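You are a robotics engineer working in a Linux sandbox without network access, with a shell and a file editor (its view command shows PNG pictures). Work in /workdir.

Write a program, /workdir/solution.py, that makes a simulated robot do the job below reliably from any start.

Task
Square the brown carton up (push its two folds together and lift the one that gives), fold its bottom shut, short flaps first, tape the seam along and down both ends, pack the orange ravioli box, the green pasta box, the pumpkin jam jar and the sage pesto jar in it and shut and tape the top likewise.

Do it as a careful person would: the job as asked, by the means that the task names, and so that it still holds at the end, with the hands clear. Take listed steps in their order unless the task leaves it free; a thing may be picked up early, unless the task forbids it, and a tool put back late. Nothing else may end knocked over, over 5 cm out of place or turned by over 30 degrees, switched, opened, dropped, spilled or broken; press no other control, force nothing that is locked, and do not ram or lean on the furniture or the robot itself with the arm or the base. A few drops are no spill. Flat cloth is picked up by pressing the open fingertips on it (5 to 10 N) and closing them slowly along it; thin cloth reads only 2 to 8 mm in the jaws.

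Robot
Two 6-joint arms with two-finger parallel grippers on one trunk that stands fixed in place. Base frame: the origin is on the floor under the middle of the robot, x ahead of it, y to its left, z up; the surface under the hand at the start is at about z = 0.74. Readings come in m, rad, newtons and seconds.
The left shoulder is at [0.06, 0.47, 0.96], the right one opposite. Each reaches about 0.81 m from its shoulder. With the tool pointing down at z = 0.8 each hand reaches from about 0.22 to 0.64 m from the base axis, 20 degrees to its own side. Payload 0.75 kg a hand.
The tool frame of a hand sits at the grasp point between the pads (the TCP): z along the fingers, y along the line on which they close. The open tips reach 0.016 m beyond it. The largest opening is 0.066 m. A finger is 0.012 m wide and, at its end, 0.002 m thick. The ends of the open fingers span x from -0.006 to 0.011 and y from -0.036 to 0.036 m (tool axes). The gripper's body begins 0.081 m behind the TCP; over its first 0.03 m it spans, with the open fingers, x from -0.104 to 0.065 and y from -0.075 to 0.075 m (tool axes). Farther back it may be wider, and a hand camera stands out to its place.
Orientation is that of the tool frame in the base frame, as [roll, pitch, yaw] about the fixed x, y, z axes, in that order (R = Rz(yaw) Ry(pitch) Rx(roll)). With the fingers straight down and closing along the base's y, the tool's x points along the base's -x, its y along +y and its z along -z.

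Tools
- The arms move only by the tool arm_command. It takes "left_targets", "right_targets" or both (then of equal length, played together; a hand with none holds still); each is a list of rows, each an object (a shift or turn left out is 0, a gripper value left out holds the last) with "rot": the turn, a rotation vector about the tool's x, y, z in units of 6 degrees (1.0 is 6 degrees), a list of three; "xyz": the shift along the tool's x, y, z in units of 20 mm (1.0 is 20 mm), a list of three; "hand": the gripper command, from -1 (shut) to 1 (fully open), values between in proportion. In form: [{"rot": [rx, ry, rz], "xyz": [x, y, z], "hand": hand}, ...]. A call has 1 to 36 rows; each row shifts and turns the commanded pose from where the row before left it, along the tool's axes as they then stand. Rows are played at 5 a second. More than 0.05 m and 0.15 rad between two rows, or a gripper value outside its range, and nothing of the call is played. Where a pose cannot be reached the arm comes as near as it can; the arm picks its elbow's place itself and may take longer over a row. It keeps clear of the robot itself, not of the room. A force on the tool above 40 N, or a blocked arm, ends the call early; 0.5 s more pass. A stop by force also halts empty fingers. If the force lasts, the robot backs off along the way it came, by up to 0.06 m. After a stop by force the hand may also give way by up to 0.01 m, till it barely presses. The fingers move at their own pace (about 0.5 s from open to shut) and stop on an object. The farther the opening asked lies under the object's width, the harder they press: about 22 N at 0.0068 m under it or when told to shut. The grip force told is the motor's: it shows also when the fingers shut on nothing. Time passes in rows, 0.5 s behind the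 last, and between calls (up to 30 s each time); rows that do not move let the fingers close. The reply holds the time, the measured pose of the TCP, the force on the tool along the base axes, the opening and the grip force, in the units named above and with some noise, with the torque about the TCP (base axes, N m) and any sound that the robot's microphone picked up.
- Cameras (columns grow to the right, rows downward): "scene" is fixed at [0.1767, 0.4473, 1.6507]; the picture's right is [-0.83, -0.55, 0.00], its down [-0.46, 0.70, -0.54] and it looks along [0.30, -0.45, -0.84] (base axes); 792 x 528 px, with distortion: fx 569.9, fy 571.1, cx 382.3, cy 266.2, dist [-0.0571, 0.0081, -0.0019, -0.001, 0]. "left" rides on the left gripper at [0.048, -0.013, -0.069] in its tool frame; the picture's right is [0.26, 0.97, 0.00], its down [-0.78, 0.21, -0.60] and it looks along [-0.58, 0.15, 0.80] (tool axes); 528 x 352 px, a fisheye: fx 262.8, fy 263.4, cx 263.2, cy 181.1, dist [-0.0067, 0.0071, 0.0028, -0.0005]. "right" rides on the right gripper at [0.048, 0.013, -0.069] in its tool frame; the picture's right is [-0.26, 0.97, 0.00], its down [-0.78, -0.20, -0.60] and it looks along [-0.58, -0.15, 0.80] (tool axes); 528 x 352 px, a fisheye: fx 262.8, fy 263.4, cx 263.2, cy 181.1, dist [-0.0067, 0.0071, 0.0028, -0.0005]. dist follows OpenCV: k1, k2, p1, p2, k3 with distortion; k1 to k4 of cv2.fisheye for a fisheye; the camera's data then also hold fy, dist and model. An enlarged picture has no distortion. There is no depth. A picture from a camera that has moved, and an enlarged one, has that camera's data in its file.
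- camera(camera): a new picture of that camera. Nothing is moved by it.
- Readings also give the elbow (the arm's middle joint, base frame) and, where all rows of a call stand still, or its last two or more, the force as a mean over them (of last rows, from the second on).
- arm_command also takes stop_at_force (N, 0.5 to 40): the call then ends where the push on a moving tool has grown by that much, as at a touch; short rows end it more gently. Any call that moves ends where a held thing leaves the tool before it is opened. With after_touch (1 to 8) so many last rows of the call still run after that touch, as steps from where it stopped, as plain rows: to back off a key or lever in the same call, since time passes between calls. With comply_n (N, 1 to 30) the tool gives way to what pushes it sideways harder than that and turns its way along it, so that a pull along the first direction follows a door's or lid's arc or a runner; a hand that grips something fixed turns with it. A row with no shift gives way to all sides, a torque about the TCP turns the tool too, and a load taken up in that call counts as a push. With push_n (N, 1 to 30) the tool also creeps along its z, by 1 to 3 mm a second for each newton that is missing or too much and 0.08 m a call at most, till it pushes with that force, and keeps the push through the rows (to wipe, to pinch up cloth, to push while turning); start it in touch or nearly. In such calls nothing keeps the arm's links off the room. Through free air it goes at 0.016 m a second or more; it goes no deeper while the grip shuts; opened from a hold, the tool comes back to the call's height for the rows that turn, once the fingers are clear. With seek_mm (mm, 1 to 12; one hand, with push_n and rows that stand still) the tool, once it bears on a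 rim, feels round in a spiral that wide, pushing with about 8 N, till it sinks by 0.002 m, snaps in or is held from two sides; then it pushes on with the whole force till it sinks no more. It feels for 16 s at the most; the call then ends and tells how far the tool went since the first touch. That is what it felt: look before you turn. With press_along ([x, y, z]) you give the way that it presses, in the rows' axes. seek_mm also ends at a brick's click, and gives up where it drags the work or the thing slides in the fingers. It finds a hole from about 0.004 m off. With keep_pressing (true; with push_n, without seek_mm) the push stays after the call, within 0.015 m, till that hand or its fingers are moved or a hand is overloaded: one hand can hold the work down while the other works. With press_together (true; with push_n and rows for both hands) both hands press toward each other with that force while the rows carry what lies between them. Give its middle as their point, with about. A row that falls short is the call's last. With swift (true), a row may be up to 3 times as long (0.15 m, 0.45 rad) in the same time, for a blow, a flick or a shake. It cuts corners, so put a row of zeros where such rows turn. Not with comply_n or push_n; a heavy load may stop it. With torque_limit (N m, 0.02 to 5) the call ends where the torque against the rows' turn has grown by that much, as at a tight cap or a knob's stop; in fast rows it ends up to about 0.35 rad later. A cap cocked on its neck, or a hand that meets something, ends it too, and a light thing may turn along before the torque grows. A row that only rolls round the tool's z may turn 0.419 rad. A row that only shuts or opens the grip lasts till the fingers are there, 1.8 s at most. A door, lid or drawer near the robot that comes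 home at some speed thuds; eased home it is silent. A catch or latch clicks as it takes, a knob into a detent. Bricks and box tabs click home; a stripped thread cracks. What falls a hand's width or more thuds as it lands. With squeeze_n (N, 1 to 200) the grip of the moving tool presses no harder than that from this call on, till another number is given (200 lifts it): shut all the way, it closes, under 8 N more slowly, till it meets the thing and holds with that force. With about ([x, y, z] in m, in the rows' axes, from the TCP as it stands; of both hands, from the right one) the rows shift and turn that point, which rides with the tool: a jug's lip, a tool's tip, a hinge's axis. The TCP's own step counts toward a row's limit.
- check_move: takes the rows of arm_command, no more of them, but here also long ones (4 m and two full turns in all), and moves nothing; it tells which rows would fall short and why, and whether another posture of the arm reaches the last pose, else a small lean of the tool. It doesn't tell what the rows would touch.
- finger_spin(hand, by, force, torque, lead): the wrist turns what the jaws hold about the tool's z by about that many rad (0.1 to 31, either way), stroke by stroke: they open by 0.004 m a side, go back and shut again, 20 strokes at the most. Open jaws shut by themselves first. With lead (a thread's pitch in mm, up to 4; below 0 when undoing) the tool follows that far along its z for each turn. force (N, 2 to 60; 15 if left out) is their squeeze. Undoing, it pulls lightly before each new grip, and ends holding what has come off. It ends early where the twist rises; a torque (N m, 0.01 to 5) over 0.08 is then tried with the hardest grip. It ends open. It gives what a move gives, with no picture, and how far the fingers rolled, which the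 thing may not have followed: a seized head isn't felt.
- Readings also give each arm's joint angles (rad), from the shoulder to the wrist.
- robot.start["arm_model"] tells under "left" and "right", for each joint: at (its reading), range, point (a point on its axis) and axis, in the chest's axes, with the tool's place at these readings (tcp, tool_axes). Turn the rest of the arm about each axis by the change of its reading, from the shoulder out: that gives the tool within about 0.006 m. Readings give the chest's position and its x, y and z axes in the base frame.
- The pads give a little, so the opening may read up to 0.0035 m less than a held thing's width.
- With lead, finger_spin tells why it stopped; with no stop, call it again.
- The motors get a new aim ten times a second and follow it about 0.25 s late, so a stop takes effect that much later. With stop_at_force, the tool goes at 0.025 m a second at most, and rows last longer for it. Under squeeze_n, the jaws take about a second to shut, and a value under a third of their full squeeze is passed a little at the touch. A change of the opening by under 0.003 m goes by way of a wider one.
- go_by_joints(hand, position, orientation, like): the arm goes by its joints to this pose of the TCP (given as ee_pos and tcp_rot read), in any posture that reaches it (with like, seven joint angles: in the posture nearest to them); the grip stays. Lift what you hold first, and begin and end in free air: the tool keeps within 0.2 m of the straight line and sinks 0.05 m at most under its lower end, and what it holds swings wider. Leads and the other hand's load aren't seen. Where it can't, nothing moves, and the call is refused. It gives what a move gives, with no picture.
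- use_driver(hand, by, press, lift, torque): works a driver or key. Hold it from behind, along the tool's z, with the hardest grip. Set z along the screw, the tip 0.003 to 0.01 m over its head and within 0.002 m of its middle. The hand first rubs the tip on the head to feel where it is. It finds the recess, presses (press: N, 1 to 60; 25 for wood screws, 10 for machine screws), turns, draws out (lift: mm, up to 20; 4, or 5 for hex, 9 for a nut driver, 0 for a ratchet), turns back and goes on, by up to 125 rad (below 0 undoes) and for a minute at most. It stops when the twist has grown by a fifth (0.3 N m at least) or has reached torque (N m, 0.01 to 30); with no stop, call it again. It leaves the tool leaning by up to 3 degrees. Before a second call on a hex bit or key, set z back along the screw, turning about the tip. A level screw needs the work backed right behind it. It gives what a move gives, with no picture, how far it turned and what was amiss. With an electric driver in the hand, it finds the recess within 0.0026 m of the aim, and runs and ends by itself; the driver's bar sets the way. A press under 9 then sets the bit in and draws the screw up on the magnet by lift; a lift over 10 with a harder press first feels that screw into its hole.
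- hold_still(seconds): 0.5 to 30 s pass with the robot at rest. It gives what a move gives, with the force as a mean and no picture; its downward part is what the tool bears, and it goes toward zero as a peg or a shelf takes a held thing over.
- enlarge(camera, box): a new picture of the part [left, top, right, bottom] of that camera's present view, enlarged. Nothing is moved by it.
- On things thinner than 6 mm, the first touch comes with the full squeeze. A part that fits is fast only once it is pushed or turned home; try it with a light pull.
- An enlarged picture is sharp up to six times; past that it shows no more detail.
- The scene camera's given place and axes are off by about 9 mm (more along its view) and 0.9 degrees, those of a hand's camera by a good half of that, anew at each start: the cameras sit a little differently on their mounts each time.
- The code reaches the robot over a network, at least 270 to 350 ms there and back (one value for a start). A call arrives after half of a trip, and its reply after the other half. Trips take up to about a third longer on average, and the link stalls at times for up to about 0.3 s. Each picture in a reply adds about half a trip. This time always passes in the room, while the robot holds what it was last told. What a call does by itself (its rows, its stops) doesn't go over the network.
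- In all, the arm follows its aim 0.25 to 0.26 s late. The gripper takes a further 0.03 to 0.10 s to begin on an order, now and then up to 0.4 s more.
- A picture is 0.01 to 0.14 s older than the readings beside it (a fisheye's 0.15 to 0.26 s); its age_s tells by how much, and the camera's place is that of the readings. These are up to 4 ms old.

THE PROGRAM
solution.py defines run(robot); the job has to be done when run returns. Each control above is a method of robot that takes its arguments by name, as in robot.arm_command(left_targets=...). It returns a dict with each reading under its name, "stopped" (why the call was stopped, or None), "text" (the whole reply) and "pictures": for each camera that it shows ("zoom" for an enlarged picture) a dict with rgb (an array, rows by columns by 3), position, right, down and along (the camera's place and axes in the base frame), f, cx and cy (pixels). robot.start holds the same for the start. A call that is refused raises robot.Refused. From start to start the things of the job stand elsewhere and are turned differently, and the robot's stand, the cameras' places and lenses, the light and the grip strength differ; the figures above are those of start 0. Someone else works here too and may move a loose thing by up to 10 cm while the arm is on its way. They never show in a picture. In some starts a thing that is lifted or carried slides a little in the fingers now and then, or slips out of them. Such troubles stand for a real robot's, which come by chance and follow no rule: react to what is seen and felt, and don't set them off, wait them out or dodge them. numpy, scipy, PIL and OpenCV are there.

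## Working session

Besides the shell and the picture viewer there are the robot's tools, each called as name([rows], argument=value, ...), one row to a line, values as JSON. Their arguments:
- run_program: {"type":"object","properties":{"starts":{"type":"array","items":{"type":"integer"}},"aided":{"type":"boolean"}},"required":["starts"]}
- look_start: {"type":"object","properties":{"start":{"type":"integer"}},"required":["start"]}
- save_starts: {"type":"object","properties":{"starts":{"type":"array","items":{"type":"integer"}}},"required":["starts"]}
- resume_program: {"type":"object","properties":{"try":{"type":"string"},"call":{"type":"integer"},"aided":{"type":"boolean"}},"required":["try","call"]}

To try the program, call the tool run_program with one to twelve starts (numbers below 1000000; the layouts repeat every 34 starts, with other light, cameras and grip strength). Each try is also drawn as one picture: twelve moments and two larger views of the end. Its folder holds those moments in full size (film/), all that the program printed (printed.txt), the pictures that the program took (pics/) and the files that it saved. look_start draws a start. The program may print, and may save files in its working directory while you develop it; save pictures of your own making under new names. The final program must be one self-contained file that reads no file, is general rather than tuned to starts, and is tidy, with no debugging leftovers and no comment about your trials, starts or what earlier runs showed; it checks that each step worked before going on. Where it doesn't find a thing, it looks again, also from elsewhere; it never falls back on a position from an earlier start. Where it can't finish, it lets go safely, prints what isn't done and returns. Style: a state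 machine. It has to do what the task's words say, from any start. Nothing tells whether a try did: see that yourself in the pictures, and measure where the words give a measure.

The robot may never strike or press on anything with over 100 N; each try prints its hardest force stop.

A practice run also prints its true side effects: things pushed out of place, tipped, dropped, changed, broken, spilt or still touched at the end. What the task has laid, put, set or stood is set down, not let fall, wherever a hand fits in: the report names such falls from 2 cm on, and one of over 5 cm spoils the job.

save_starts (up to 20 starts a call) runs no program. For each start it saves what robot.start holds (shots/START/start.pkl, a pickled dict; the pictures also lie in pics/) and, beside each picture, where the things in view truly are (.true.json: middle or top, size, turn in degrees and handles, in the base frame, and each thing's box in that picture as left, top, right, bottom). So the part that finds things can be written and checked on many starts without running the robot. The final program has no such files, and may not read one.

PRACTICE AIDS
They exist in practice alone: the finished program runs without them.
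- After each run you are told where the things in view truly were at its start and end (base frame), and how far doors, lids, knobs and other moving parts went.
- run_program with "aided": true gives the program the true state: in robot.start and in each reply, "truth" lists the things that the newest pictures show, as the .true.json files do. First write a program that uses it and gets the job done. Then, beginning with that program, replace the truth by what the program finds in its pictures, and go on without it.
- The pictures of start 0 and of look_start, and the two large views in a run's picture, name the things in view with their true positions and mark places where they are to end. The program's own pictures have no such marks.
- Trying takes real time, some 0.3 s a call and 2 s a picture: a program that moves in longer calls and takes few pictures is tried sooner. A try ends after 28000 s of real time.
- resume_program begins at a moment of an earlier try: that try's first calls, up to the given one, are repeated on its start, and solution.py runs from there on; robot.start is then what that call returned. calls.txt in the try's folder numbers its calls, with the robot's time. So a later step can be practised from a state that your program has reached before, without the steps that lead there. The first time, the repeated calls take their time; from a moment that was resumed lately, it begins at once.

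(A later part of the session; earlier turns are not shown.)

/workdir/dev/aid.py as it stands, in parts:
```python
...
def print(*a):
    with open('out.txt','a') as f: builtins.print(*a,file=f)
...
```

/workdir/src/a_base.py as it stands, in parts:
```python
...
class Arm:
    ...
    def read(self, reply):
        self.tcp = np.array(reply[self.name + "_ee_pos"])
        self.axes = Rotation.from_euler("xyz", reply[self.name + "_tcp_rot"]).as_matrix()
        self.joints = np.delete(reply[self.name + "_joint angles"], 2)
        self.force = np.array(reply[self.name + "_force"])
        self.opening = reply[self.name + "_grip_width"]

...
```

View /workdir/tmp/a.png

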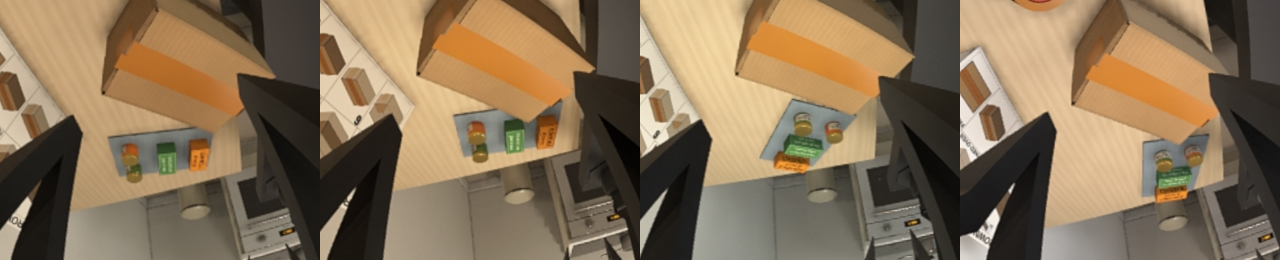

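View /workdir/runs/061_start40/film.png

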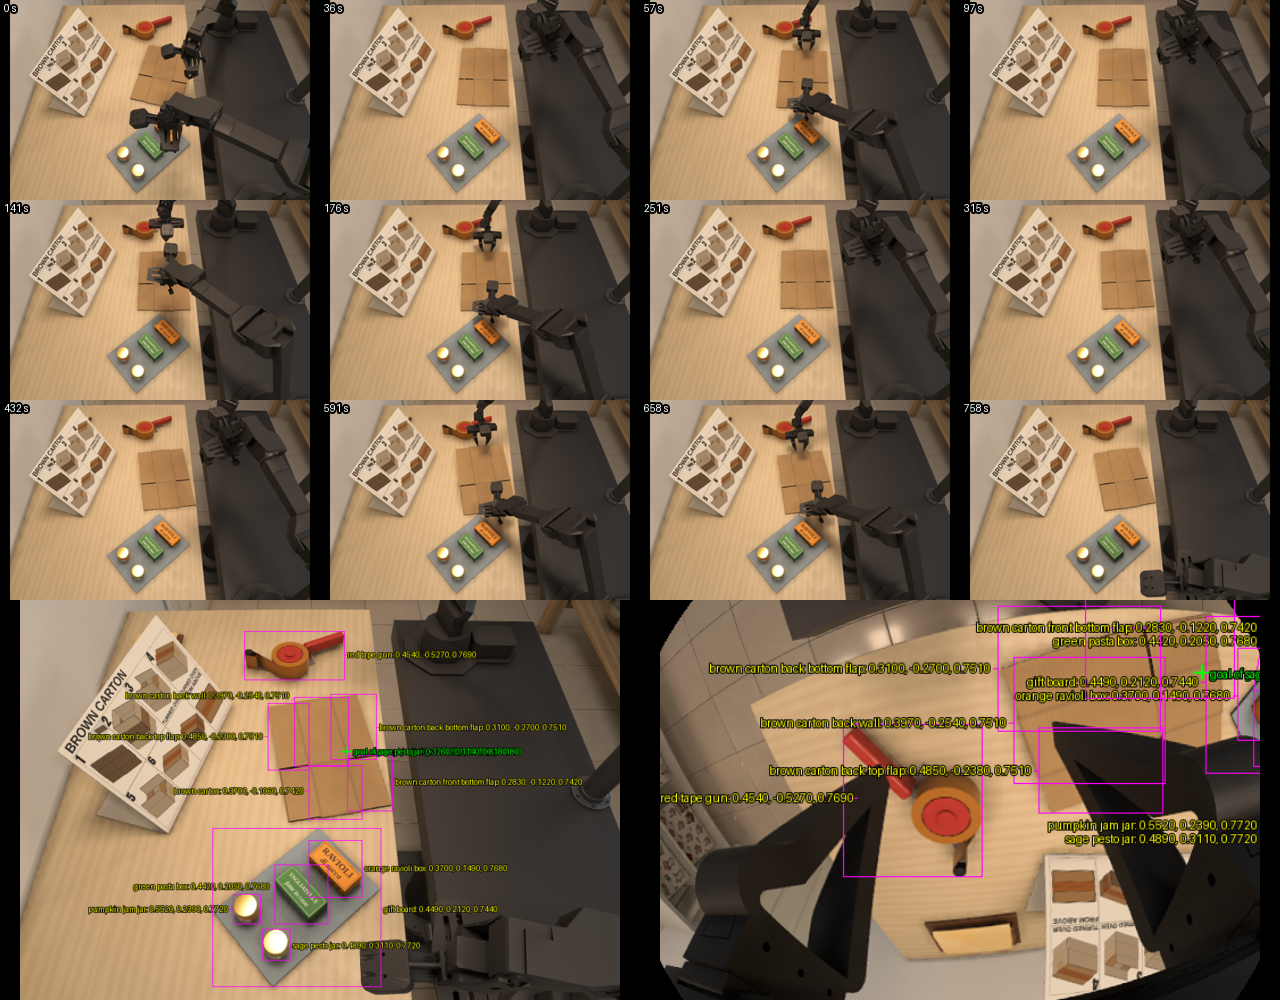

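```bash
cd /workdir; python3 - <<'EOF'
import glob,re
for d in sorted(glob.glob('runs/06[01]*')+glob.glob('runs/059*')):
    t=re.sub(r'\[ +','[',re.sub(' +',' ',open(d+'/out.txt').read())); out=[]
    for blk in t.split('planted')[1:]:
        pass
    L=t.split('\n'); cur=None
    for l in L:
        m=re.match(r'\[\d+\] (planted|span|given) (.*?)( e \[|$| lw| \|)',l)
        if not m: continue
        if m[1]=='planted': cur='p'+m[2].replace(' ','/')
        elif m[1]=='span':
            v=re.findall(r'\[[^\]]*\]',m[2]); out.append(f"{cur} F{m[2].split()[0][:2]} L{v[2]} R{v[3]}".replace('.',''))
        else: out[-1]+=' g'+m[2].split()[0]
    print(d[5:].replace('_start','/'),len(out),' | '.join(out[:3]))
EOF
sed -n 1,45p dev/e21.py | head -5; grep -n "def on_folds" -A10 src/c_moves.py | tail -4
```

```text
059/0 1 p3/372 F24 L[-3 11 8] R[12 -16 -6] g22 g28
059/1 1 p5/375 F22 L[-3 9 13] R[13 -21 -7] g18 g22
059/14 1 p3/377 F23 L[-1 5 8] R[15 -13 -6] g20 g30
059/23 2 p5/382 F11 L[0 6 11] R[9 -17 -5] g6 | p5/382 F13 L[-1 9 13] R[8 -18 -2] g13 g20
059/27 1 p4/376 F23 L[5 4 8] R[-9 -21 3] g9 g14
059/3 2 p5/380 F16 L[2 9 5] R[-3 -19 4] g9 | p5/380 F20 L[1 12 1] R[-7 -18 4] g13 g19
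059/5 1 p3/375 F26 L[0 7 8] R[-2 -17 -0] g13 g18
059/9 5 p4/380 F20 L[-5 15 7] R[-10 -17 2] | p4/383 F19 L[-10 19 9] R[-9 -20 5] g8 | p5/381 F17 L[-8 18 6] R[-12 -16 4] g9
060/0 1 p6/372 F24 L[2 5 9] R[11 -18 -6] g23
060/1 1 p4/375 F20 L[-2 8 15] R[14 -19 -6] g17 g22
060/14 1 p3/377 F22 L[-3 5 13] R[10 -16 -4] g22
060/23 1 p5/382 F14 L[-0 6 9] R[12 -18 -5] g11 g21
060/27 1 p5/375 F23 L[2 4 6] R[-4 -18 3] g9 g15
060/3 1 p6/380 F16 L[2 12 4] R[-8 -22 8] g14 g21
060/5 1 p2/375 F26 L[0 6 7] R[2 -16 -6] g13 g16
060/9 1 p5/382 F18 L[-0 12 6] R[-7 -15 5] g7 g13
061/38 1 p3/376 F23 L[-2 8 9] R[4 -22 -4] g19 g24
061/40 12 p4/382 F19 L[-9 20 10] R[-6 -18 3] g2 | p4/382 F18 L[5 4 7] R[-9 -20 4] g2 | p3/378 F20 L[-3 15 7] R[-3 -22 1]
061/41 1 p3/376 F26 L[4 7 9] R[-4 -13 -2] g15 g19
061/42 1 p5/376 F20 L[-4 12 12] R[8 -20 -5] g21 g27
061/44 12 p4/381 F16 L[1 7 9] R[1 -21 -5] g4 | p3/381 F18 L[-0 10 8] R[0 -21 -7] g3 | p4/381 F17 L[1 5 12] R[3 -18 -6] g5 g9
061/46 1 p3/377 F22 L[-2 9 11] R[-1 -21 0] g11 g16
061/47 1 p4/374 F24 L[-2 10 7] R[-6 -20 4] g18 g23
061/49 1 p2/373 F22 L[-3 5 10] R[19 -14 -5] g23
061/50 2 p4/372 F26 L[-1 8 4] R[-3 -14 2] | p4/372 F22 L[-4 10 6] R[-5 -17 4] g18 g24
061/51 2 p6/372 F26 L[-1 9 6] R[7 -16 -0] g0 | p3/371 F26 L[-4 10 12] R[5 -18 -2] g22 g28
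061/52 1 p4/379 F23 L[-0 6 10] R[8 -18 -5] g22
061/53 1 p4/377 F23 L[-1 15 16] R[2 -23 -7] g9 g13
def main(b):
    b.pic('scene'); c,t=box(b); c[2]=0.92; O=np.zeros(3); u=np.cross(t,Z)
    HOLD['G'],HOLD['r']=gunfit(b,'start')
    def st(tag):
        b.pic('scene'); gunfit(b,tag); k,v=box(b); r=roller(b)-k; print('   F',b.last['right_force'],'box',mm(k),round(np.degrees(np.arctan2(-v[0],v[1]))),'rel',mm([r@np.cross(v,Z),r@v,r[2]-0.054]))
47-    return (Aim(left, leaning(v, np.clip(max(slope - 33, tilt - 10), 22, 52)), -0.6 * push, 0.04),
48-            Aim(right, leaning(-v, max(15, tilt - 30)), push, 0.04))
49-
50-
```

```bash
cd /workdir; ./o 061_start52 "== stand_up" 30 150; ./o 061_start53 "== survey" 44 150 | grep -v "^== review\|goal"; ./o 061_start49 "== fetch_gun" 22 150
```

```text
--- runs/061_start52
== stand_up > review [68] 214s 441r
 [75] carton O [616 -94] 10 74 [2 14 0 -5] err [-6 -1 -1] 0 0 [4 -1 0 0]
== review > line_up [75] 224s 467r
 [85] carton O [412 -177] 43 80 [1 14 2 -6] err [-8 8 -1] 0 1 [2 -1 2 0]
 [95] carton O [394 -168] 39 80 [1 14 2 -6] err [-8 6 -1] 0 1 [2 -1 2 0]
[101] pushed
 [107] carton O [399 -181] 38 92 [0 10 2 -5] err [-8 7 -1] 0 1 [2 -1 2 0]
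== line_up > fold_short_flap [107] 291s 603r
 ! 113 [] row 3 (right hand):  40 N (the reading
fold_short_flap: a short flap jams
== fold_short_flap > recover [113] 305s 629r
== recover > review [118] 316s 650r
 [121] carton O [372 -146] 5 85 [6 8 -1 1] err [-13 -2 -1] -1 1 [6 -4 0 2]
== review > line_up [121] 319s 664r
 [131] carton O [398 -173] 39 85 [0 11 1 -2] err [-9 7 -1] 0 0 [2 -1 2 -1]
[138] pushed
 [144] carton O [401 -181] 38 91 [0 9 1 -2] err [-8 7 -1] 0 0 [2 -1 2 0]
== line_up > fold_short_flap [144] 364s 736r
 ! 150 [] row 3 (right hand):  40 N (the reading
fold_short_flap: a short flap jams
== fold_short_flap > recover [150] 377s 753r
== recover > review [155] 388s 770r
 [158] carton O [390 -136] 6 86 [7 8 1 1] err [-13 1 -1] 0 0 [8 -3 2 3]
== review > line_up [158] 392s 780r
 [168] carton O [399 -175] 38 85 [1 10 1 -2] err [-8 6 -1] 0 0 [2 -1 2 0]
[175] pushed
 [181] carton O [401 -182] 37 91 [1 9 0 -2] err [-8 6 -1] 0 0 [2 -1 1 0]
== line_up > fold_short_flap [181] 436s 848r
 ! 187 [] row 3 (right hand):  40 N (the reading
fold_short_flap: a short flap jams
--- runs/061_start53
== survey > draw_near [24] 25s 75r
 [42] carton L [359 -285] -8 4 [-1 0 0 0] err [-10 -9 72] -3 2 [0 0 0 0]
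== draw_near > square_up [42] 56s 140r
[53] planted 4 377
[55] span 23.0 [2 3 0] [-6 6 2] [-1 15 16] [2 -23 -7]
[56] given 9 100 [-1 9 10] [0 -5 -6]
[57] given 13
[61] deep 163
[68] eased [3 -3 3] [1 -0 -7]
== square_up > review [71] 214s 443r
 [75] carton L [374 -187] -9 64 [0 -1 0 0] err [-2 -14 3] -2 -1 [0 0 0 0]
 ! 82 [] row 5 (left hand):  40 N 
== square_up > review [83] 239s 491r
 [87] carton L [386 -190] -11 78 [0 0 0 0] err [-1 -12 -3] -2 -1 [0 0 0 0]
[90] astride 24
[94] swung 9
 ! 96 [] row 1 (right hand): the held thing left the tool; the commanded pose is now the
[96] down
== stand_up > review [97] 269s 554r
 [101] carton L [355 -203] 2 88 [0 0 0 0] err [-3 -9 0] -2 1 [0 0 0 0]
[104] astride 12
[108] swung 0
[110] down
== stand_up > review [111] 298s 604r
 [115] carton L [355 -203] 2 88 [0 1 0 0] err [-3 -8 0] -2 1 [0 0 0 0]
[118] astride 12
[122] swung 0
[124] down
== stand_up > review [125] 326s 641r
 [129] carton L [356 -203] 2 88 [0 2 0 0] err [-2 -8 0] -2 1 [0 0 0 0]
[132] astride 12
[136] swung 0
[138] down
== stand_up > review [139] 355s 677r
 [143] carton L [356 -202] 2 87 [0 2 0 0] err [-2 -8 0] -2 1 [0 0 0 0]
[146] astride 12
[150] swung 0
--- runs/061_start49
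== fetch_gun > tape_start [197] 425s 903r
 [203] roller NONE
 [206] roller NONE
[216] [-126, -42, -55] 1 9 0 roller [-9 -126 -41] rake -56 tw 178,88 slip [8 4 2] F[6 -15 -3] [403 -188 868] 48 t90
[224] [-126, -25, -55] 1 9 0 roller [-8 -127 -34] rake -56 tw 177,88 slip [9 4 1] F[11 -24 -6] [403 -188 868] 48 t90
[233] [-126, -9, -55] 1 9 0 roller [-7 -126 -11] rake -56 tw 176,89 slip [7 4 1] F[-10 13 -6] [403 -188 868] 48 t90
 ! 235 [] row 5 (right hand):  40 N (the reading
 ! 236 ['heard: snap'] row 4 (right hand):  40 N (the reading
tape_start: something is in a hand's way
== tape_start > recover [236] 479s 1023r
== recover > return_gun [237] 480s 1029r
[242] over
[245] nose
[246] laid
 [251] gun_in [439 -351] 35 err [1 11 0] 4 t0
== return_gun > review [251] 510s 1087r
== review > straighten_gun [251] 510s 1087r
 [254] gun_in [432 -365] 31 err [-6 -3 0] 0 t0
 [257] gun_in [435 -360] 34 err [-3 2 0] 3 t0
 [259] gun_in [435 -361] 34 err [-3 1 0] 3 t0
 [268] gun_in [446 -381] 4 err [-4 4 0] 3 t0
== straighten_gun > review [268] 538s 1129r
```

```bash
cd /workdir && wc src/*.py dev/*.py && cat src/a_base.py
```

```text
   516   2894  23103 src/a_base.py
   434   3124  25866 src/b_eyes.py
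   120    769   5571 src/b_look.py
   181   1333   8787 src/c_moves.py
   871   5219  46215 src/d_job.py
   133    727   8666 dev/aid.py
    15     44    837 dev/e1.py
     7     22    540 dev/e10.py
    34     87   2343 dev/e11.py
     8     19    506 dev/e12.py
    15     51   1048 dev/e13.py
    24     66   1321 dev/e14.py
     4     10    239 dev/e15.py
    19     57   1125 dev/e16.py
    13     44   1165 dev/e17.py
     9     32    721 dev/e18.py
     8     32    985 dev/e19.py
    15     37    825 dev/e2.py
    10     38    972 dev/e20.py
    17     52   1487 dev/e21.py
    15     59    736 dev/e3.py
    11     25    589 dev/e4.py
    15     55   1063 dev/e5.py
    10     23    516 dev/e6.py
    20     63   1037 dev/e7.py
    40    120   2200 dev/e8.py
    22     88   1767 dev/e9.py
     5     17    306 dev/ed.py
    27     74   1996 dev/erect.py
    52    229   3822 dev/fake.py
    24    102   1596 dev/fake_eyes.py
    53    224   3248 dev/flap.py
    23     78   1618 dev/gun.py
    10     59    827 dev/gunlog.py
    25    135   1922 dev/gunpose.py
    15     88    954 dev/index.py
    23     84   1407 dev/lay.py
     6     24    403 dev/lib.py
   196    740  10857 dev/lib0.py
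    11     58    805 dev/log.py
    11     40    754 dev/mont.py
    14     47    725 dev/ortho.py
    15     92   1148 dev/pics.py
    15     57   1160 dev/rake.py
    31    111   2177 dev/reachflip.py
    21     60   1155 dev/reachflip2.py
    13     42    821 dev/reachgun.py
    13     58   1190 dev/reachtape.py
    17     78   1362 dev/relay.py
    11     42   1076 dev/spot.py
    49    219   2984 dev/truth_eyes.py
    22    105   1214 dev/x1.py
    14     41    592 dev/x2.py
    44    140   2211 dev/x3.py
  3346  18134 188560 total
"""Erect a flat carton, tape its bottom, pack four goods into it and tape its top.

The file has four parts: geometry, the arms, the eyes, and the job's state machine.
Lengths are in metres and forces in newtons; joint angles are in radians, all others in degrees.
"""
from collections import Counter

import cv2
import numpy as np
from scipy.linalg import block_diag
from scipy.optimize import least_squares
from scipy.spatial.transform import Rotation

# ------------------------------------------------------------------------------------ geometry

X, Y, Z = np.eye(3)
NONE = np.zeros(3)
TABLE = 0.74
BOARD = 0.008                               # the gift board's thickness

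LENGTH, WIDTH, HEIGHT, FLAP, CARD = 0.22, 0.15, 0.101, 0.075, 0.0035
HALF = LENGTH / 2 + CARD                    # from the carton's middle to the outside of an end wall
LYING = TABLE + WIDTH / 2 + CARD            # height of the carton's middle: on a long wall,
ON_FLAPS = TABLE + FLAP + HEIGHT / 2        # on its open top flaps,
UPRIGHT = TABLE + CARD + HEIGHT / 2         # on its shut bottom


class Trouble(Exception):
    """A step did not work."""


def sin(degrees):
    return np.sin(np.radians(degrees))


def cos(degrees):
    return np.cos(np.radians(degrees))


def norm(vector):
    return np.linalg.norm(vector, axis=-1)


def unit(vector):
    return np.asarray(vector, float) / norm(vector)


def level(vector):
    return np.array([vector[0], vector[1], 0.0])


def at_height(point, z):
    return np.array([point[0], point[1], z])


def heading(vector):
    return np.degrees(np.arctan2(vector[1], vector[0]))


def wrap(angle, period=360):
    return (angle + period / 2) % period - period / 2


def mix(a, b, s):
    return a + (b - a) * s


def ramp(s, begin, end):
    """0 up to begin, 1 from end on, linear between."""
    return float(np.clip((s - begin) / (end - begin), 0, 1))


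def rotation(vector):
    return cv2.Rodrigues(np.asarray(vector, float))[0]


def turn(axis, degrees):
    return rotation(unit(axis) * np.radians(degrees))


def turn_between(a, b):
    """Rotation vector, in the axes a, that takes them to the axes b."""
    return Rotation.from_matrix(a.T @ b).as_rotvec()


def tool_axes(along, camera_side):
    along = unit(along)
    x = unit(camera_side - along * (along @ camera_side))
    return np.column_stack([x, np.cross(along, x), along])


def leaning(side, degrees):
    """Tool axes with the wrist leant from upright toward side, the camera under it."""
    return tool_axes(-Z * cos(degrees) - side * sin(degrees), side * cos(degrees) - Z * sin(degrees))


class Place:
    """Middle and heading of a thing: u is its level axis at that heading, v the one to its left."""

    def __init__(self, middle, yaw):
        self.middle = np.array(middle, float)
        self.yaw = float(yaw)
        self.axes = turn(Z, yaw)
        self.u, self.v = self.axes[:, 0], self.axes[:, 1]

    @property
    def values(self):
        return np.array([*self.middle[:2], self.yaw])

    def point(self, u=0.0, v=0.0, up=0.0):
        return self.middle + self.axes @ [u, v, up]

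    def local(self, point):
        return (point - self.middle) @ self.axes

    def at(self, place):
        return Place(at_height(place.middle, self.middle[2]), place.yaw)

    def toward(self, other, s):
        return Place(mix(self.middle, other.middle, s), mix(self.yaw, other.yaw, s))

    def near(self, other, distance, degrees):
        return norm(level(self.middle - other.middle)) < distance and abs(self.yaw - other.yaw) < degrees


class Carton(Place):
    """The carton: v runs along its seam. A flap's angle is 0 when it stands up and 90 when it is shut.

    Its stance is the height of its middle: LYING, ON_FLAPS or UPRIGHT. Its corner is 2 when it is flat and 90 when it
    is square. The flaps are the upper ones, in the order near, far, left, right.
    """

    def __init__(self, place, stance, corner=90.0, flaps=(0, 0, 0, 0), taped=False):
        super().__init__(at_height(place.middle, stance), place.yaw)
        self.stance, self.corner, self.flaps, self.taped = stance, corner, np.array(flaps, float), taped

    @property
    def values(self):
        return np.array([*self.middle[:2], self.yaw, self.corner, *self.flaps])

    def at(self, place):
        return Carton(place, self.stance, self.corner, self.flaps, self.taped)

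    @property
    def loose(self):
        """The upper flaps that are in sight and free to swing."""
        return () if self.stance == LYING or self.taped else (2, 3, 0, 1) if self.flaps[:2].max() < 45 else (0, 1)

    def long_wall(self, side):
        """The middle of the far (1) or the near (-1) wall."""
        return Place(self.point(side * WIDTH / 2 * sin(self.corner), -side * WIDTH / 2 * cos(self.corner)), self.yaw)

    def toward(self, other, s):
        return self.at(super().toward(other, s))


class Good(Place):
    """A thing to be packed, of a size along its own axes."""

    def __init__(self, name, middle, yaw, tipped=False):
        super().__init__(middle, yaw)
        self.name, self.round, self.tipped = name, "jar" in name, tipped
        self.size = np.array([0.05, 0.05, 0.048] if self.round else [0.11, 0.04, 0.052] if tipped else [0.11, 0.052, 0.04])

    def at(self, place):
        return Good(self.name, at_height(place.middle, self.middle[2]), place.yaw, self.tipped)

    def standing(self, board):
        """The good at the height of what is under it."""
        on_board = np.all(np.abs(board.local(self.middle)[:2]) < [0.1, 0.15])
        return Good(self.name, at_height(self.middle, TABLE + BOARD * on_board + self.size[2] / 2), self.yaw, self.tipped)


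# ---------------------------------------------------------------------------------------- arms

TIP = np.array([0, 0, 0.016])               # the fingertips, in the tool's axes
OPEN = 0.066
WRIST = 0.1997                              # from the wrist to the TCP
FOREARM = 0.3
LONGEST = 0.58                              # from the shoulder to the wrist, short of a straight arm
LEAST_BEND = 0.16
UPPER_ARM = np.array([0.06, 0, 0.3])
LOW = np.array([-3.054, -1.815, 0.035, -3.054, -1.8326, -3.054])
HIGH = np.array([3.054, 1.2217, 3.107, 3.054, 2.199, 3.054])
STIFFNESS = np.array([170, 265, 227, 75, 37, 15.0])                 # N m for each radian of lag
FRICTION = np.array([0.003, 0.015, 0.008, 0.003, 0.005, 0.005])     # lag of a moving joint
FLANGE = turn(Y, -90) @ np.diag([-1.0, 1, -1])
FAST, EASY, SLOW = 0.04, 0.018, 0.007       # paces: the way made in one row


class Aim:
    """Where a hand's working point is to be, how the tool is turned, the force to put out, and the opening."""

    def __init__(self, point, axes, force=NONE, opening=None):
        self.point, self.axes, self.force = np.array(point, float), axes, np.array(force, float)
        self.opening = opening

    def moved(self, shift, force=NONE):
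        return Aim(self.point + shift, self.axes, force, self.opening)

    def opened(self, opening):
        return Aim(self.point, self.axes, self.force, opening)

    def carried(self, before, after):
        """The aim as it rides along with a thing from one place to another."""
        spin = turn(Z, after.yaw - before.yaw)
        return Aim(after.middle + spin @ (self.point - before.middle), spin @ self.axes, self.force, self.opening)

    def toward(self, other, s):
        axes = self.axes @ rotation(turn_between(self.axes, other.axes) * s)
        return Aim(mix(self.point, other.point, s), axes, mix(self.force, other.force, s), other.opening)


class Arm:
    """One arm: its kinematics, its readings, and what it was last told."""

    def __init__(self, name):
        self.name = name
        self.side = 1 if name == "left" else -1
        self.shoulder = np.array([0.06, 0.47 * self.side, 0.96])
        self.work = TIP                     # the point that aims refer to, in the tool's axes
        self.sag = np.zeros(6)              # lag of the joints that is not friction
        self.drag = np.zeros(6)             # the way each joint last moved, -1 to 1

    def read(self, reply):
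        self.tcp = np.array(reply[self.name + "_ee_pos"])
        self.axes = Rotation.from_euler("xyz", reply[self.name + "_tcp_rot"]).as_matrix()
        self.joints = np.delete(reply[self.name + "_joint angles"], 2)
        self.force = np.array(reply[self.name + "_force"])
        self.opening = reply[self.name + "_grip_width"]

    @property
    def point(self):
        return self.tcp + self.axes @ self.work

    def restart(self):
        """Take the measured pose as the commanded one, as the robot does after a stop."""
        self.sent = (self.tcp, self.axes)
        self.planned = self.joints
        self.aim = Aim(self.point, self.axes)

    def work_at(self, point):
        self.aim = self.aim.moved(self.aim.axes @ (point - self.work), self.aim.force)
        self.work = point

    def chain(self, q):
        """TCP, tool axes, elbow, wrist and the six joint axes at the joint angles q."""
        base = rotation(-self.side * q[0] * Z)
        elbow = self.shoulder + base @ rotation(q[1] * Y) @ UPPER_ARM
        fore = base @ rotation((q[1] + q[2] - np.pi / 2) * Y)
        wrist = elbow + FOREARM * fore[:, 0]
        rolled = fore @ rotation(-self.side * q[3] * X)
        axes = rolled @ rotation(q[4] * Y) @ rotation(-self.side * q[5] * X) @ FLANGE
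        hinges = [-self.side * Z, base[:, 1], base[:, 1], -self.side * fore[:, 0], rolled[:, 1],
                  -self.side * axes[:, 2]]
        return wrist + WRIST * axes[:, 2], axes, elbow, wrist, hinges

    def aim_at(self, q):
        tcp, axes = self.chain(q)[:2]
        return Aim(tcp + axes @ self.work, axes)

    def to_wrist(self, aim):
        return aim.point - aim.axes @ (self.work + WRIST * Z) - self.shoulder

    def stretch(self, aim):
        """Distance of the wrist from the shoulder."""
        return norm(self.to_wrist(aim))

    def forearm(self, aim):
        """The first three joints' angles for an aim, and the forearm's axes."""
        wrist = self.to_wrist(aim)
        upper = norm(UPPER_ARM)
        span = min(norm(wrist), upper + FOREARM - 0.006)
        azimuth = np.arctan2(wrist[1], wrist[0])
        rise = np.arctan2(wrist[2], norm(wrist[:2]))
        up = rise + np.arccos((upper ** 2 + span ** 2 - FOREARM ** 2) / (2 * upper * span))
        shoulder = np.pi / 2 - up - np.arctan2(UPPER_ARM[0], UPPER_ARM[2])
        pitch = np.arctan2(upper * np.sin(up) - span * np.sin(rise), span * np.cos(rise) - upper * np.cos(up))
        return ([-self.side * azimuth, shoulder, pitch - shoulder + np.pi / 2],
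                rotation(azimuth * Z) @ rotation(pitch * Y))

    def eased(self, aim):
        """The aim with the hand leant just so far that neither the elbow nor the wrist is straight."""
        for _ in range(40):
            wrist, fore = self.to_wrist(aim), self.forearm(aim)[1]
            hand = aim.axes[:, 2] @ fore
            if norm(wrist) > LONGEST:
                hinge = np.cross(aim.point - self.shoulder, wrist)
            elif norm(hand[1:]) < LEAST_BEND:
                hinge = np.copysign(1, hand[1]) * fore[:, 2]
            else:
                break
            aim = Aim(aim.point, turn(hinge, 1) @ aim.axes, aim.force, aim.opening)
        return aim

    def postures(self, aim):
        """The joint angles for an aim, with the wrist bent either way."""
        aim = self.eased(aim)
        joints, fore = self.forearm(aim)
        hand = fore.T @ aim.axes @ FLANGE.T
        twist, roll = np.arctan2(hand[1, 0], -hand[2, 0]), np.arctan2(hand[0, 1], hand[0, 2])
        bend = np.arccos(np.clip(hand[0, 0], -1, 1))
        return [np.array([*joints, -self.side * wrap(twist + flip, 2 * np.pi), sign * bend,
                          -self.side * wrap(roll + flip, 2 * np.pi)]) for flip, sign in ((0, 1), (np.pi, -1))]

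    def solve(self, aim, near):
        both = [near + wrap(q - near, 2 * np.pi) for q in self.postures(aim)]
        return min(both, key=lambda q: np.abs(q - near).sum())

    def track(self, aims, q):
        """Joint angles along a row of aims, beginning near q."""
        path = []
        for aim in aims:
            q = self.solve(aim, q)
            path.append(q)

    def room(self, aims, q=None):
        """How far a row of aims keeps the arm from its joints' ends, from straight joints and from its own base."""
        path = self.track(aims, self.postures(aims[0])[0] if q is None else q)
        wrists = np.array([self.to_wrist(aim) for aim in aims])
        return min((path - LOW).min(), (HIGH - path).min(), np.abs(path[:, 4]).min() - 0.2,
                   3 * (norm(wrists[:, :2]).min() - 0.12), 4 * (0.62 - norm(wrists).max()))

    def entry(self, aims):
        """The posture at the first aim from which the others can be followed, the usual one if it will do."""
        usual, flipped = self.postures(aims[0])
        return flipped if min(self.room(aims, flipped), 0.05) > self.room(aims, usual) + 0.1 else usual

    def jacobian(self, q):
        """How the working point shifts and the tool turns with each joint."""
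        tcp, axes, elbow, wrist, hinges = self.chain(q)
        levers = tcp + axes @ self.work - np.array([self.shoulder, self.shoulder, elbow, wrist, wrist, wrist])
        return np.hstack([np.cross(hinges, levers), hinges]).T

    def row(self, q, aim):
        """The next row toward the joint angles q, led by the arm's lag and by the force of the aim."""
        self.drag = np.clip(self.drag + (q - self.planned) / 0.004, -1, 1)
        self.planned, self.aim = q, aim
        led = q + self.sag + FRICTION * self.drag + aim.force @ self.jacobian(q)[:3] / STIFFNESS
        tcp, axes = self.chain(np.clip(led, LOW + 0.01, HIGH - 0.01))[:2]
        shift, spin = self.sent[1].T @ (tcp - self.sent[0]), turn_between(self.sent[1], axes)
        share = 1 / max(1, norm(shift) / 0.049, norm(spin) / 0.148)
        self.sent = (self.sent[0] + self.sent[1] @ shift * share, self.sent[1] @ rotation(spin * share))
        row = {"xyz": (shift * share / 0.02).tolist(), "rot": (np.degrees(spin * share) / 6).tolist()}
        if aim.opening is not None:
            row["hand"] = float(np.clip(2 * aim.opening / OPEN - 1, -1, 1))
        return row

    def adopt_wrist(self):
        """Near a straight wrist the robot may bend it the other way than planned."""
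        if abs(self.joints[3] - self.planned[3]) > np.pi / 2:
            self.planned = self.solve(self.aim, self.joints)
            self.sag[3:] = 0

    def learn(self, gain):
        """Lead the joints further by what the arm fell short of its plan, but not along the force it puts out."""
        goal, weights = self.aim_at(self.planned), np.array([1, 1, 1, 0.2, 0.2, 0.2])
        push = self.aim.force / max(norm(self.aim.force), 1)
        short = goal.point - self.point
        miss = weights * np.concatenate([short - push * (push @ short), self.axes @ turn_between(self.axes, goal.axes)])
        slope = weights[:, None] * self.jacobian(self.planned)
        step = np.linalg.solve(slope.T @ slope + 0.02 ** 2 * np.eye(6), slope.T @ miss)
        self.sag = np.clip(self.sag + gain * step, -0.1, 0.1)


class Rig:
    """Both arms, moved along paths. Where a pair is taken it is (left, right), None for a hand at rest."""

    def __init__(self, robot):
        self.robot = robot
        self.arms = self.left, self.right = Arm("left"), Arm("right")
        self.sounds = ""
        for arm in self.arms:
            arm.read(robot.start)
            arm.restart()

    def call(self, control, **arguments):
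        reply = getattr(self.robot, control)(**arguments)
        if "left_ee_pos" in reply:
            for arm in self.arms:
                arm.read(reply)
        self.sounds += "".join(line for line in reply["text"].splitlines() if line.startswith("heard"))
        return reply

    def wait(self, seconds):
        parts = int(np.ceil(seconds / 30))
        for _ in range(parts):
            self.call("hold_still", seconds=max(0.5, seconds / parts))

    @staticmethod
    def smoothed(paths):
        """The paths with rows added where a joint would turn too fast."""
        joints = {arm: np.array([arm.planned] + [q for q, _ in path]) for arm, path in paths.items()}
        largest = np.max([np.abs(np.diff(q, axis=0)).max(axis=1) for q in joints.values()], axis=0)
        parts = np.maximum(1, np.ceil(largest / 0.17)).astype(int)
        return {arm: [(mix(q[k], q[k + 1], (part + 1) / count), paths[arm][k][1])
                      for k, count in enumerate(parts) for part in range(count)] for arm, q in joints.items()}

    def play(self, paths, learn=0.0, **options):
        """Play rows of (joint angles, aim) for the arms in paths; False if the robot stopped early."""
        paths = self.smoothed(paths)
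        for first in range(0, max(map(len, paths.values())), 36):
            targets = {arm.name + "_targets": [arm.row(*step) for step in path[first:first + 36]]
                       for arm, path in paths.items()}
            reply = self.call("arm_command", **targets, **options)
            if reply["stopped"] or "out of reach" in reply["text"]:
                for arm in paths:
                    arm.restart()
                return False
        for arm in paths:
            arm.adopt_wrist()
            arm.learn(learn)
        return True

    @staticmethod
    def timing(path, pace):
        """The values of s at which to take rows from path(s), a pair of aims for s from 0 to 1."""
        marks = np.linspace(0, 1, 25)
        pairs = [path(s) for s in marks]
        costs = [max(max(norm(b.point - a.point) + norm(b.force - a.force) * 0.0012,
                         norm(turn_between(a.axes, b.axes)) * max(0.2, pace / 0.13))
                     for a, b in zip(*two) if a) for two in zip(pairs, pairs[1:])]
        spent = np.concatenate([[0], np.cumsum(costs) + 1e-9 * marks[1:]])
        return np.interp(np.linspace(0, spent[-1], max(2, int(np.ceil(spent[-1] / pace))) + 1)[1:], spent, marks)

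    def follow(self, path, pace=EASY, **options):
        """Move along path(s), a pair of aims for s from 0 to 1."""
        pairs = [path(s) for s in self.timing(path, pace)]
        return self.play({arm: list(zip(arm.track(aims, arm.planned), aims))
                          for arm, aims in zip(self.arms, zip(*pairs)) if aims[0]}, **options)

    def insist(self, path, parts, pace=EASY, learn=0.7, **options):
        """Follow a path in parts, leading the arms further after each by what a load held them back."""
        return all(self.follow(lambda s: path((part + s) / parts), pace, learn=learn, **options)
                   for part in range(parts))

    def go(self, *pairs, pace=EASY, **options):
        """Move in straight lines through pairs of aims."""
        stops = [[arm.aim if aim else None for arm, aim in zip(self.arms, pairs[0])], *pairs]

        def path(s):
            leg = min(int(s * len(pairs)), len(pairs) - 1)
            return [a and a.toward(b, s * len(pairs) - leg) for a, b in zip(stops[leg], stops[leg + 1])]
        return self.follow(path, pace, **options)

    def travel(self, *pairs, **options):
        """Move through free air. A stop may be a false reading, a second one is not."""
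        if not (self.go(*pairs, **options) or self.go(pairs[-1], **{**options, "pace": SLOW})):
            raise Trouble("something is in a hand's way")

    def reach(self, *pairs, within=0.003, **options):
        """Move through free air, and make up for what is missing at the end."""
        self.travel(*pairs, learn=1.0, **options)
        for _ in range(2):
            if any(aim and norm(arm.point - aim.point) > within for arm, aim in zip(self.arms, pairs[-1])):
                self.travel(pairs[-1], learn=0.7)

    def bear(self, pair, force, depth=0.024):
        """Lower the hands from a pair of aims till each reads an upward force; False if one finds nothing."""
        pair = [aim and aim.moved(NONE, aim.force + Z * (5.5 - force)) for aim in pair]
        for _ in np.arange(0, depth, 0.003):
            if not self.go(pair, pace=SLOW):
                return True
            pair = [aim.moved(-0.003 * Z, aim.force) if aim and arm.force[2] < force else None
                    for arm, aim in zip(self.arms, pair)]
            if not any(pair):
                return True
        return False

    def swing(self, postures, openings=(None, None)):
        """Move through free air by the joints, to a pair of postures."""
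        for arm, q in zip(self.arms, postures):
            if q is not None and q[4] * arm.planned[4] < 0:
                self.flip_wrist(arm, q)
        moves = [(arm, arm.planned, q, opening) for arm, q, opening in zip(self.arms, postures, openings)
                 if q is not None]
        marks = self.timing(lambda s: [arm.aim_at(mix(begin, end, s)) for arm, begin, end, _ in moves], FAST)
        return self.play({arm: [(q, arm.aim_at(q).opened(opening)) for q in mix(begin, end, marks[:, None])]
                          for arm, begin, end, opening in moves}, learn=1.0)

    def flip_wrist(self, arm, q):
        """Bend the wrist the other way, on the way to a posture or, failing that, farther off to the arm's own side."""
        aside = Aim([0.33, 0.3 * arm.side, 1.08], arm.aim.axes)
        for attempt in range(3):
            goal = q if attempt < 2 else min(arm.postures(aside), key=lambda other: -other[4] * q[4])
            tcp, axes = arm.chain(goal)[:2]
            try:
                self.call("go_by_joints", hand=arm.name, position=tcp.tolist(), like=np.insert(goal, 2, 0).tolist(),
                          orientation=Rotation.from_matrix(axes).as_euler("xyz").tolist())
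            except self.robot.Refused:
                self.go(self.only(arm, aside), pace=FAST, learn=1.0)
                continue
            arm.restart()
            arm.sent = (tcp, axes)
            return
        raise Trouble("a wrist cannot be turned round")

    def only(self, arm, aim):
        return [aim if other is arm else None for other in self.arms]

    def enter(self, *pairs):
        """Swing to the first of some pairs of aims, in postures from which the others can be followed."""
        postures = [arm.entry(aims) if aims[0] else None for arm, aims in zip(self.arms, zip(*pairs))]
        if not any(self.swing(postures, [aim and aim.opening for aim in pairs[0]]) for _ in range(2)):
            raise Trouble("something is in an arm's way")

    def grip(self, arm, opening, rows=4, **options):
        return self.play({arm: [(arm.planned, arm.aim.opened(opening))] * rows}, **options)

    def rise(self, z, arms=None):
        """Lift the hands straight up till their working points are no lower than z."""
        pair = [arm.aim.moved(Z * (z - arm.aim.point[2])) if arm in (arms or self.arms) and arm.aim.point[2] < z - 0.005
                else None for arm in self.arms]
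        if any(pair):
            self.travel(pair, pace=FAST, learn=1.0)
```

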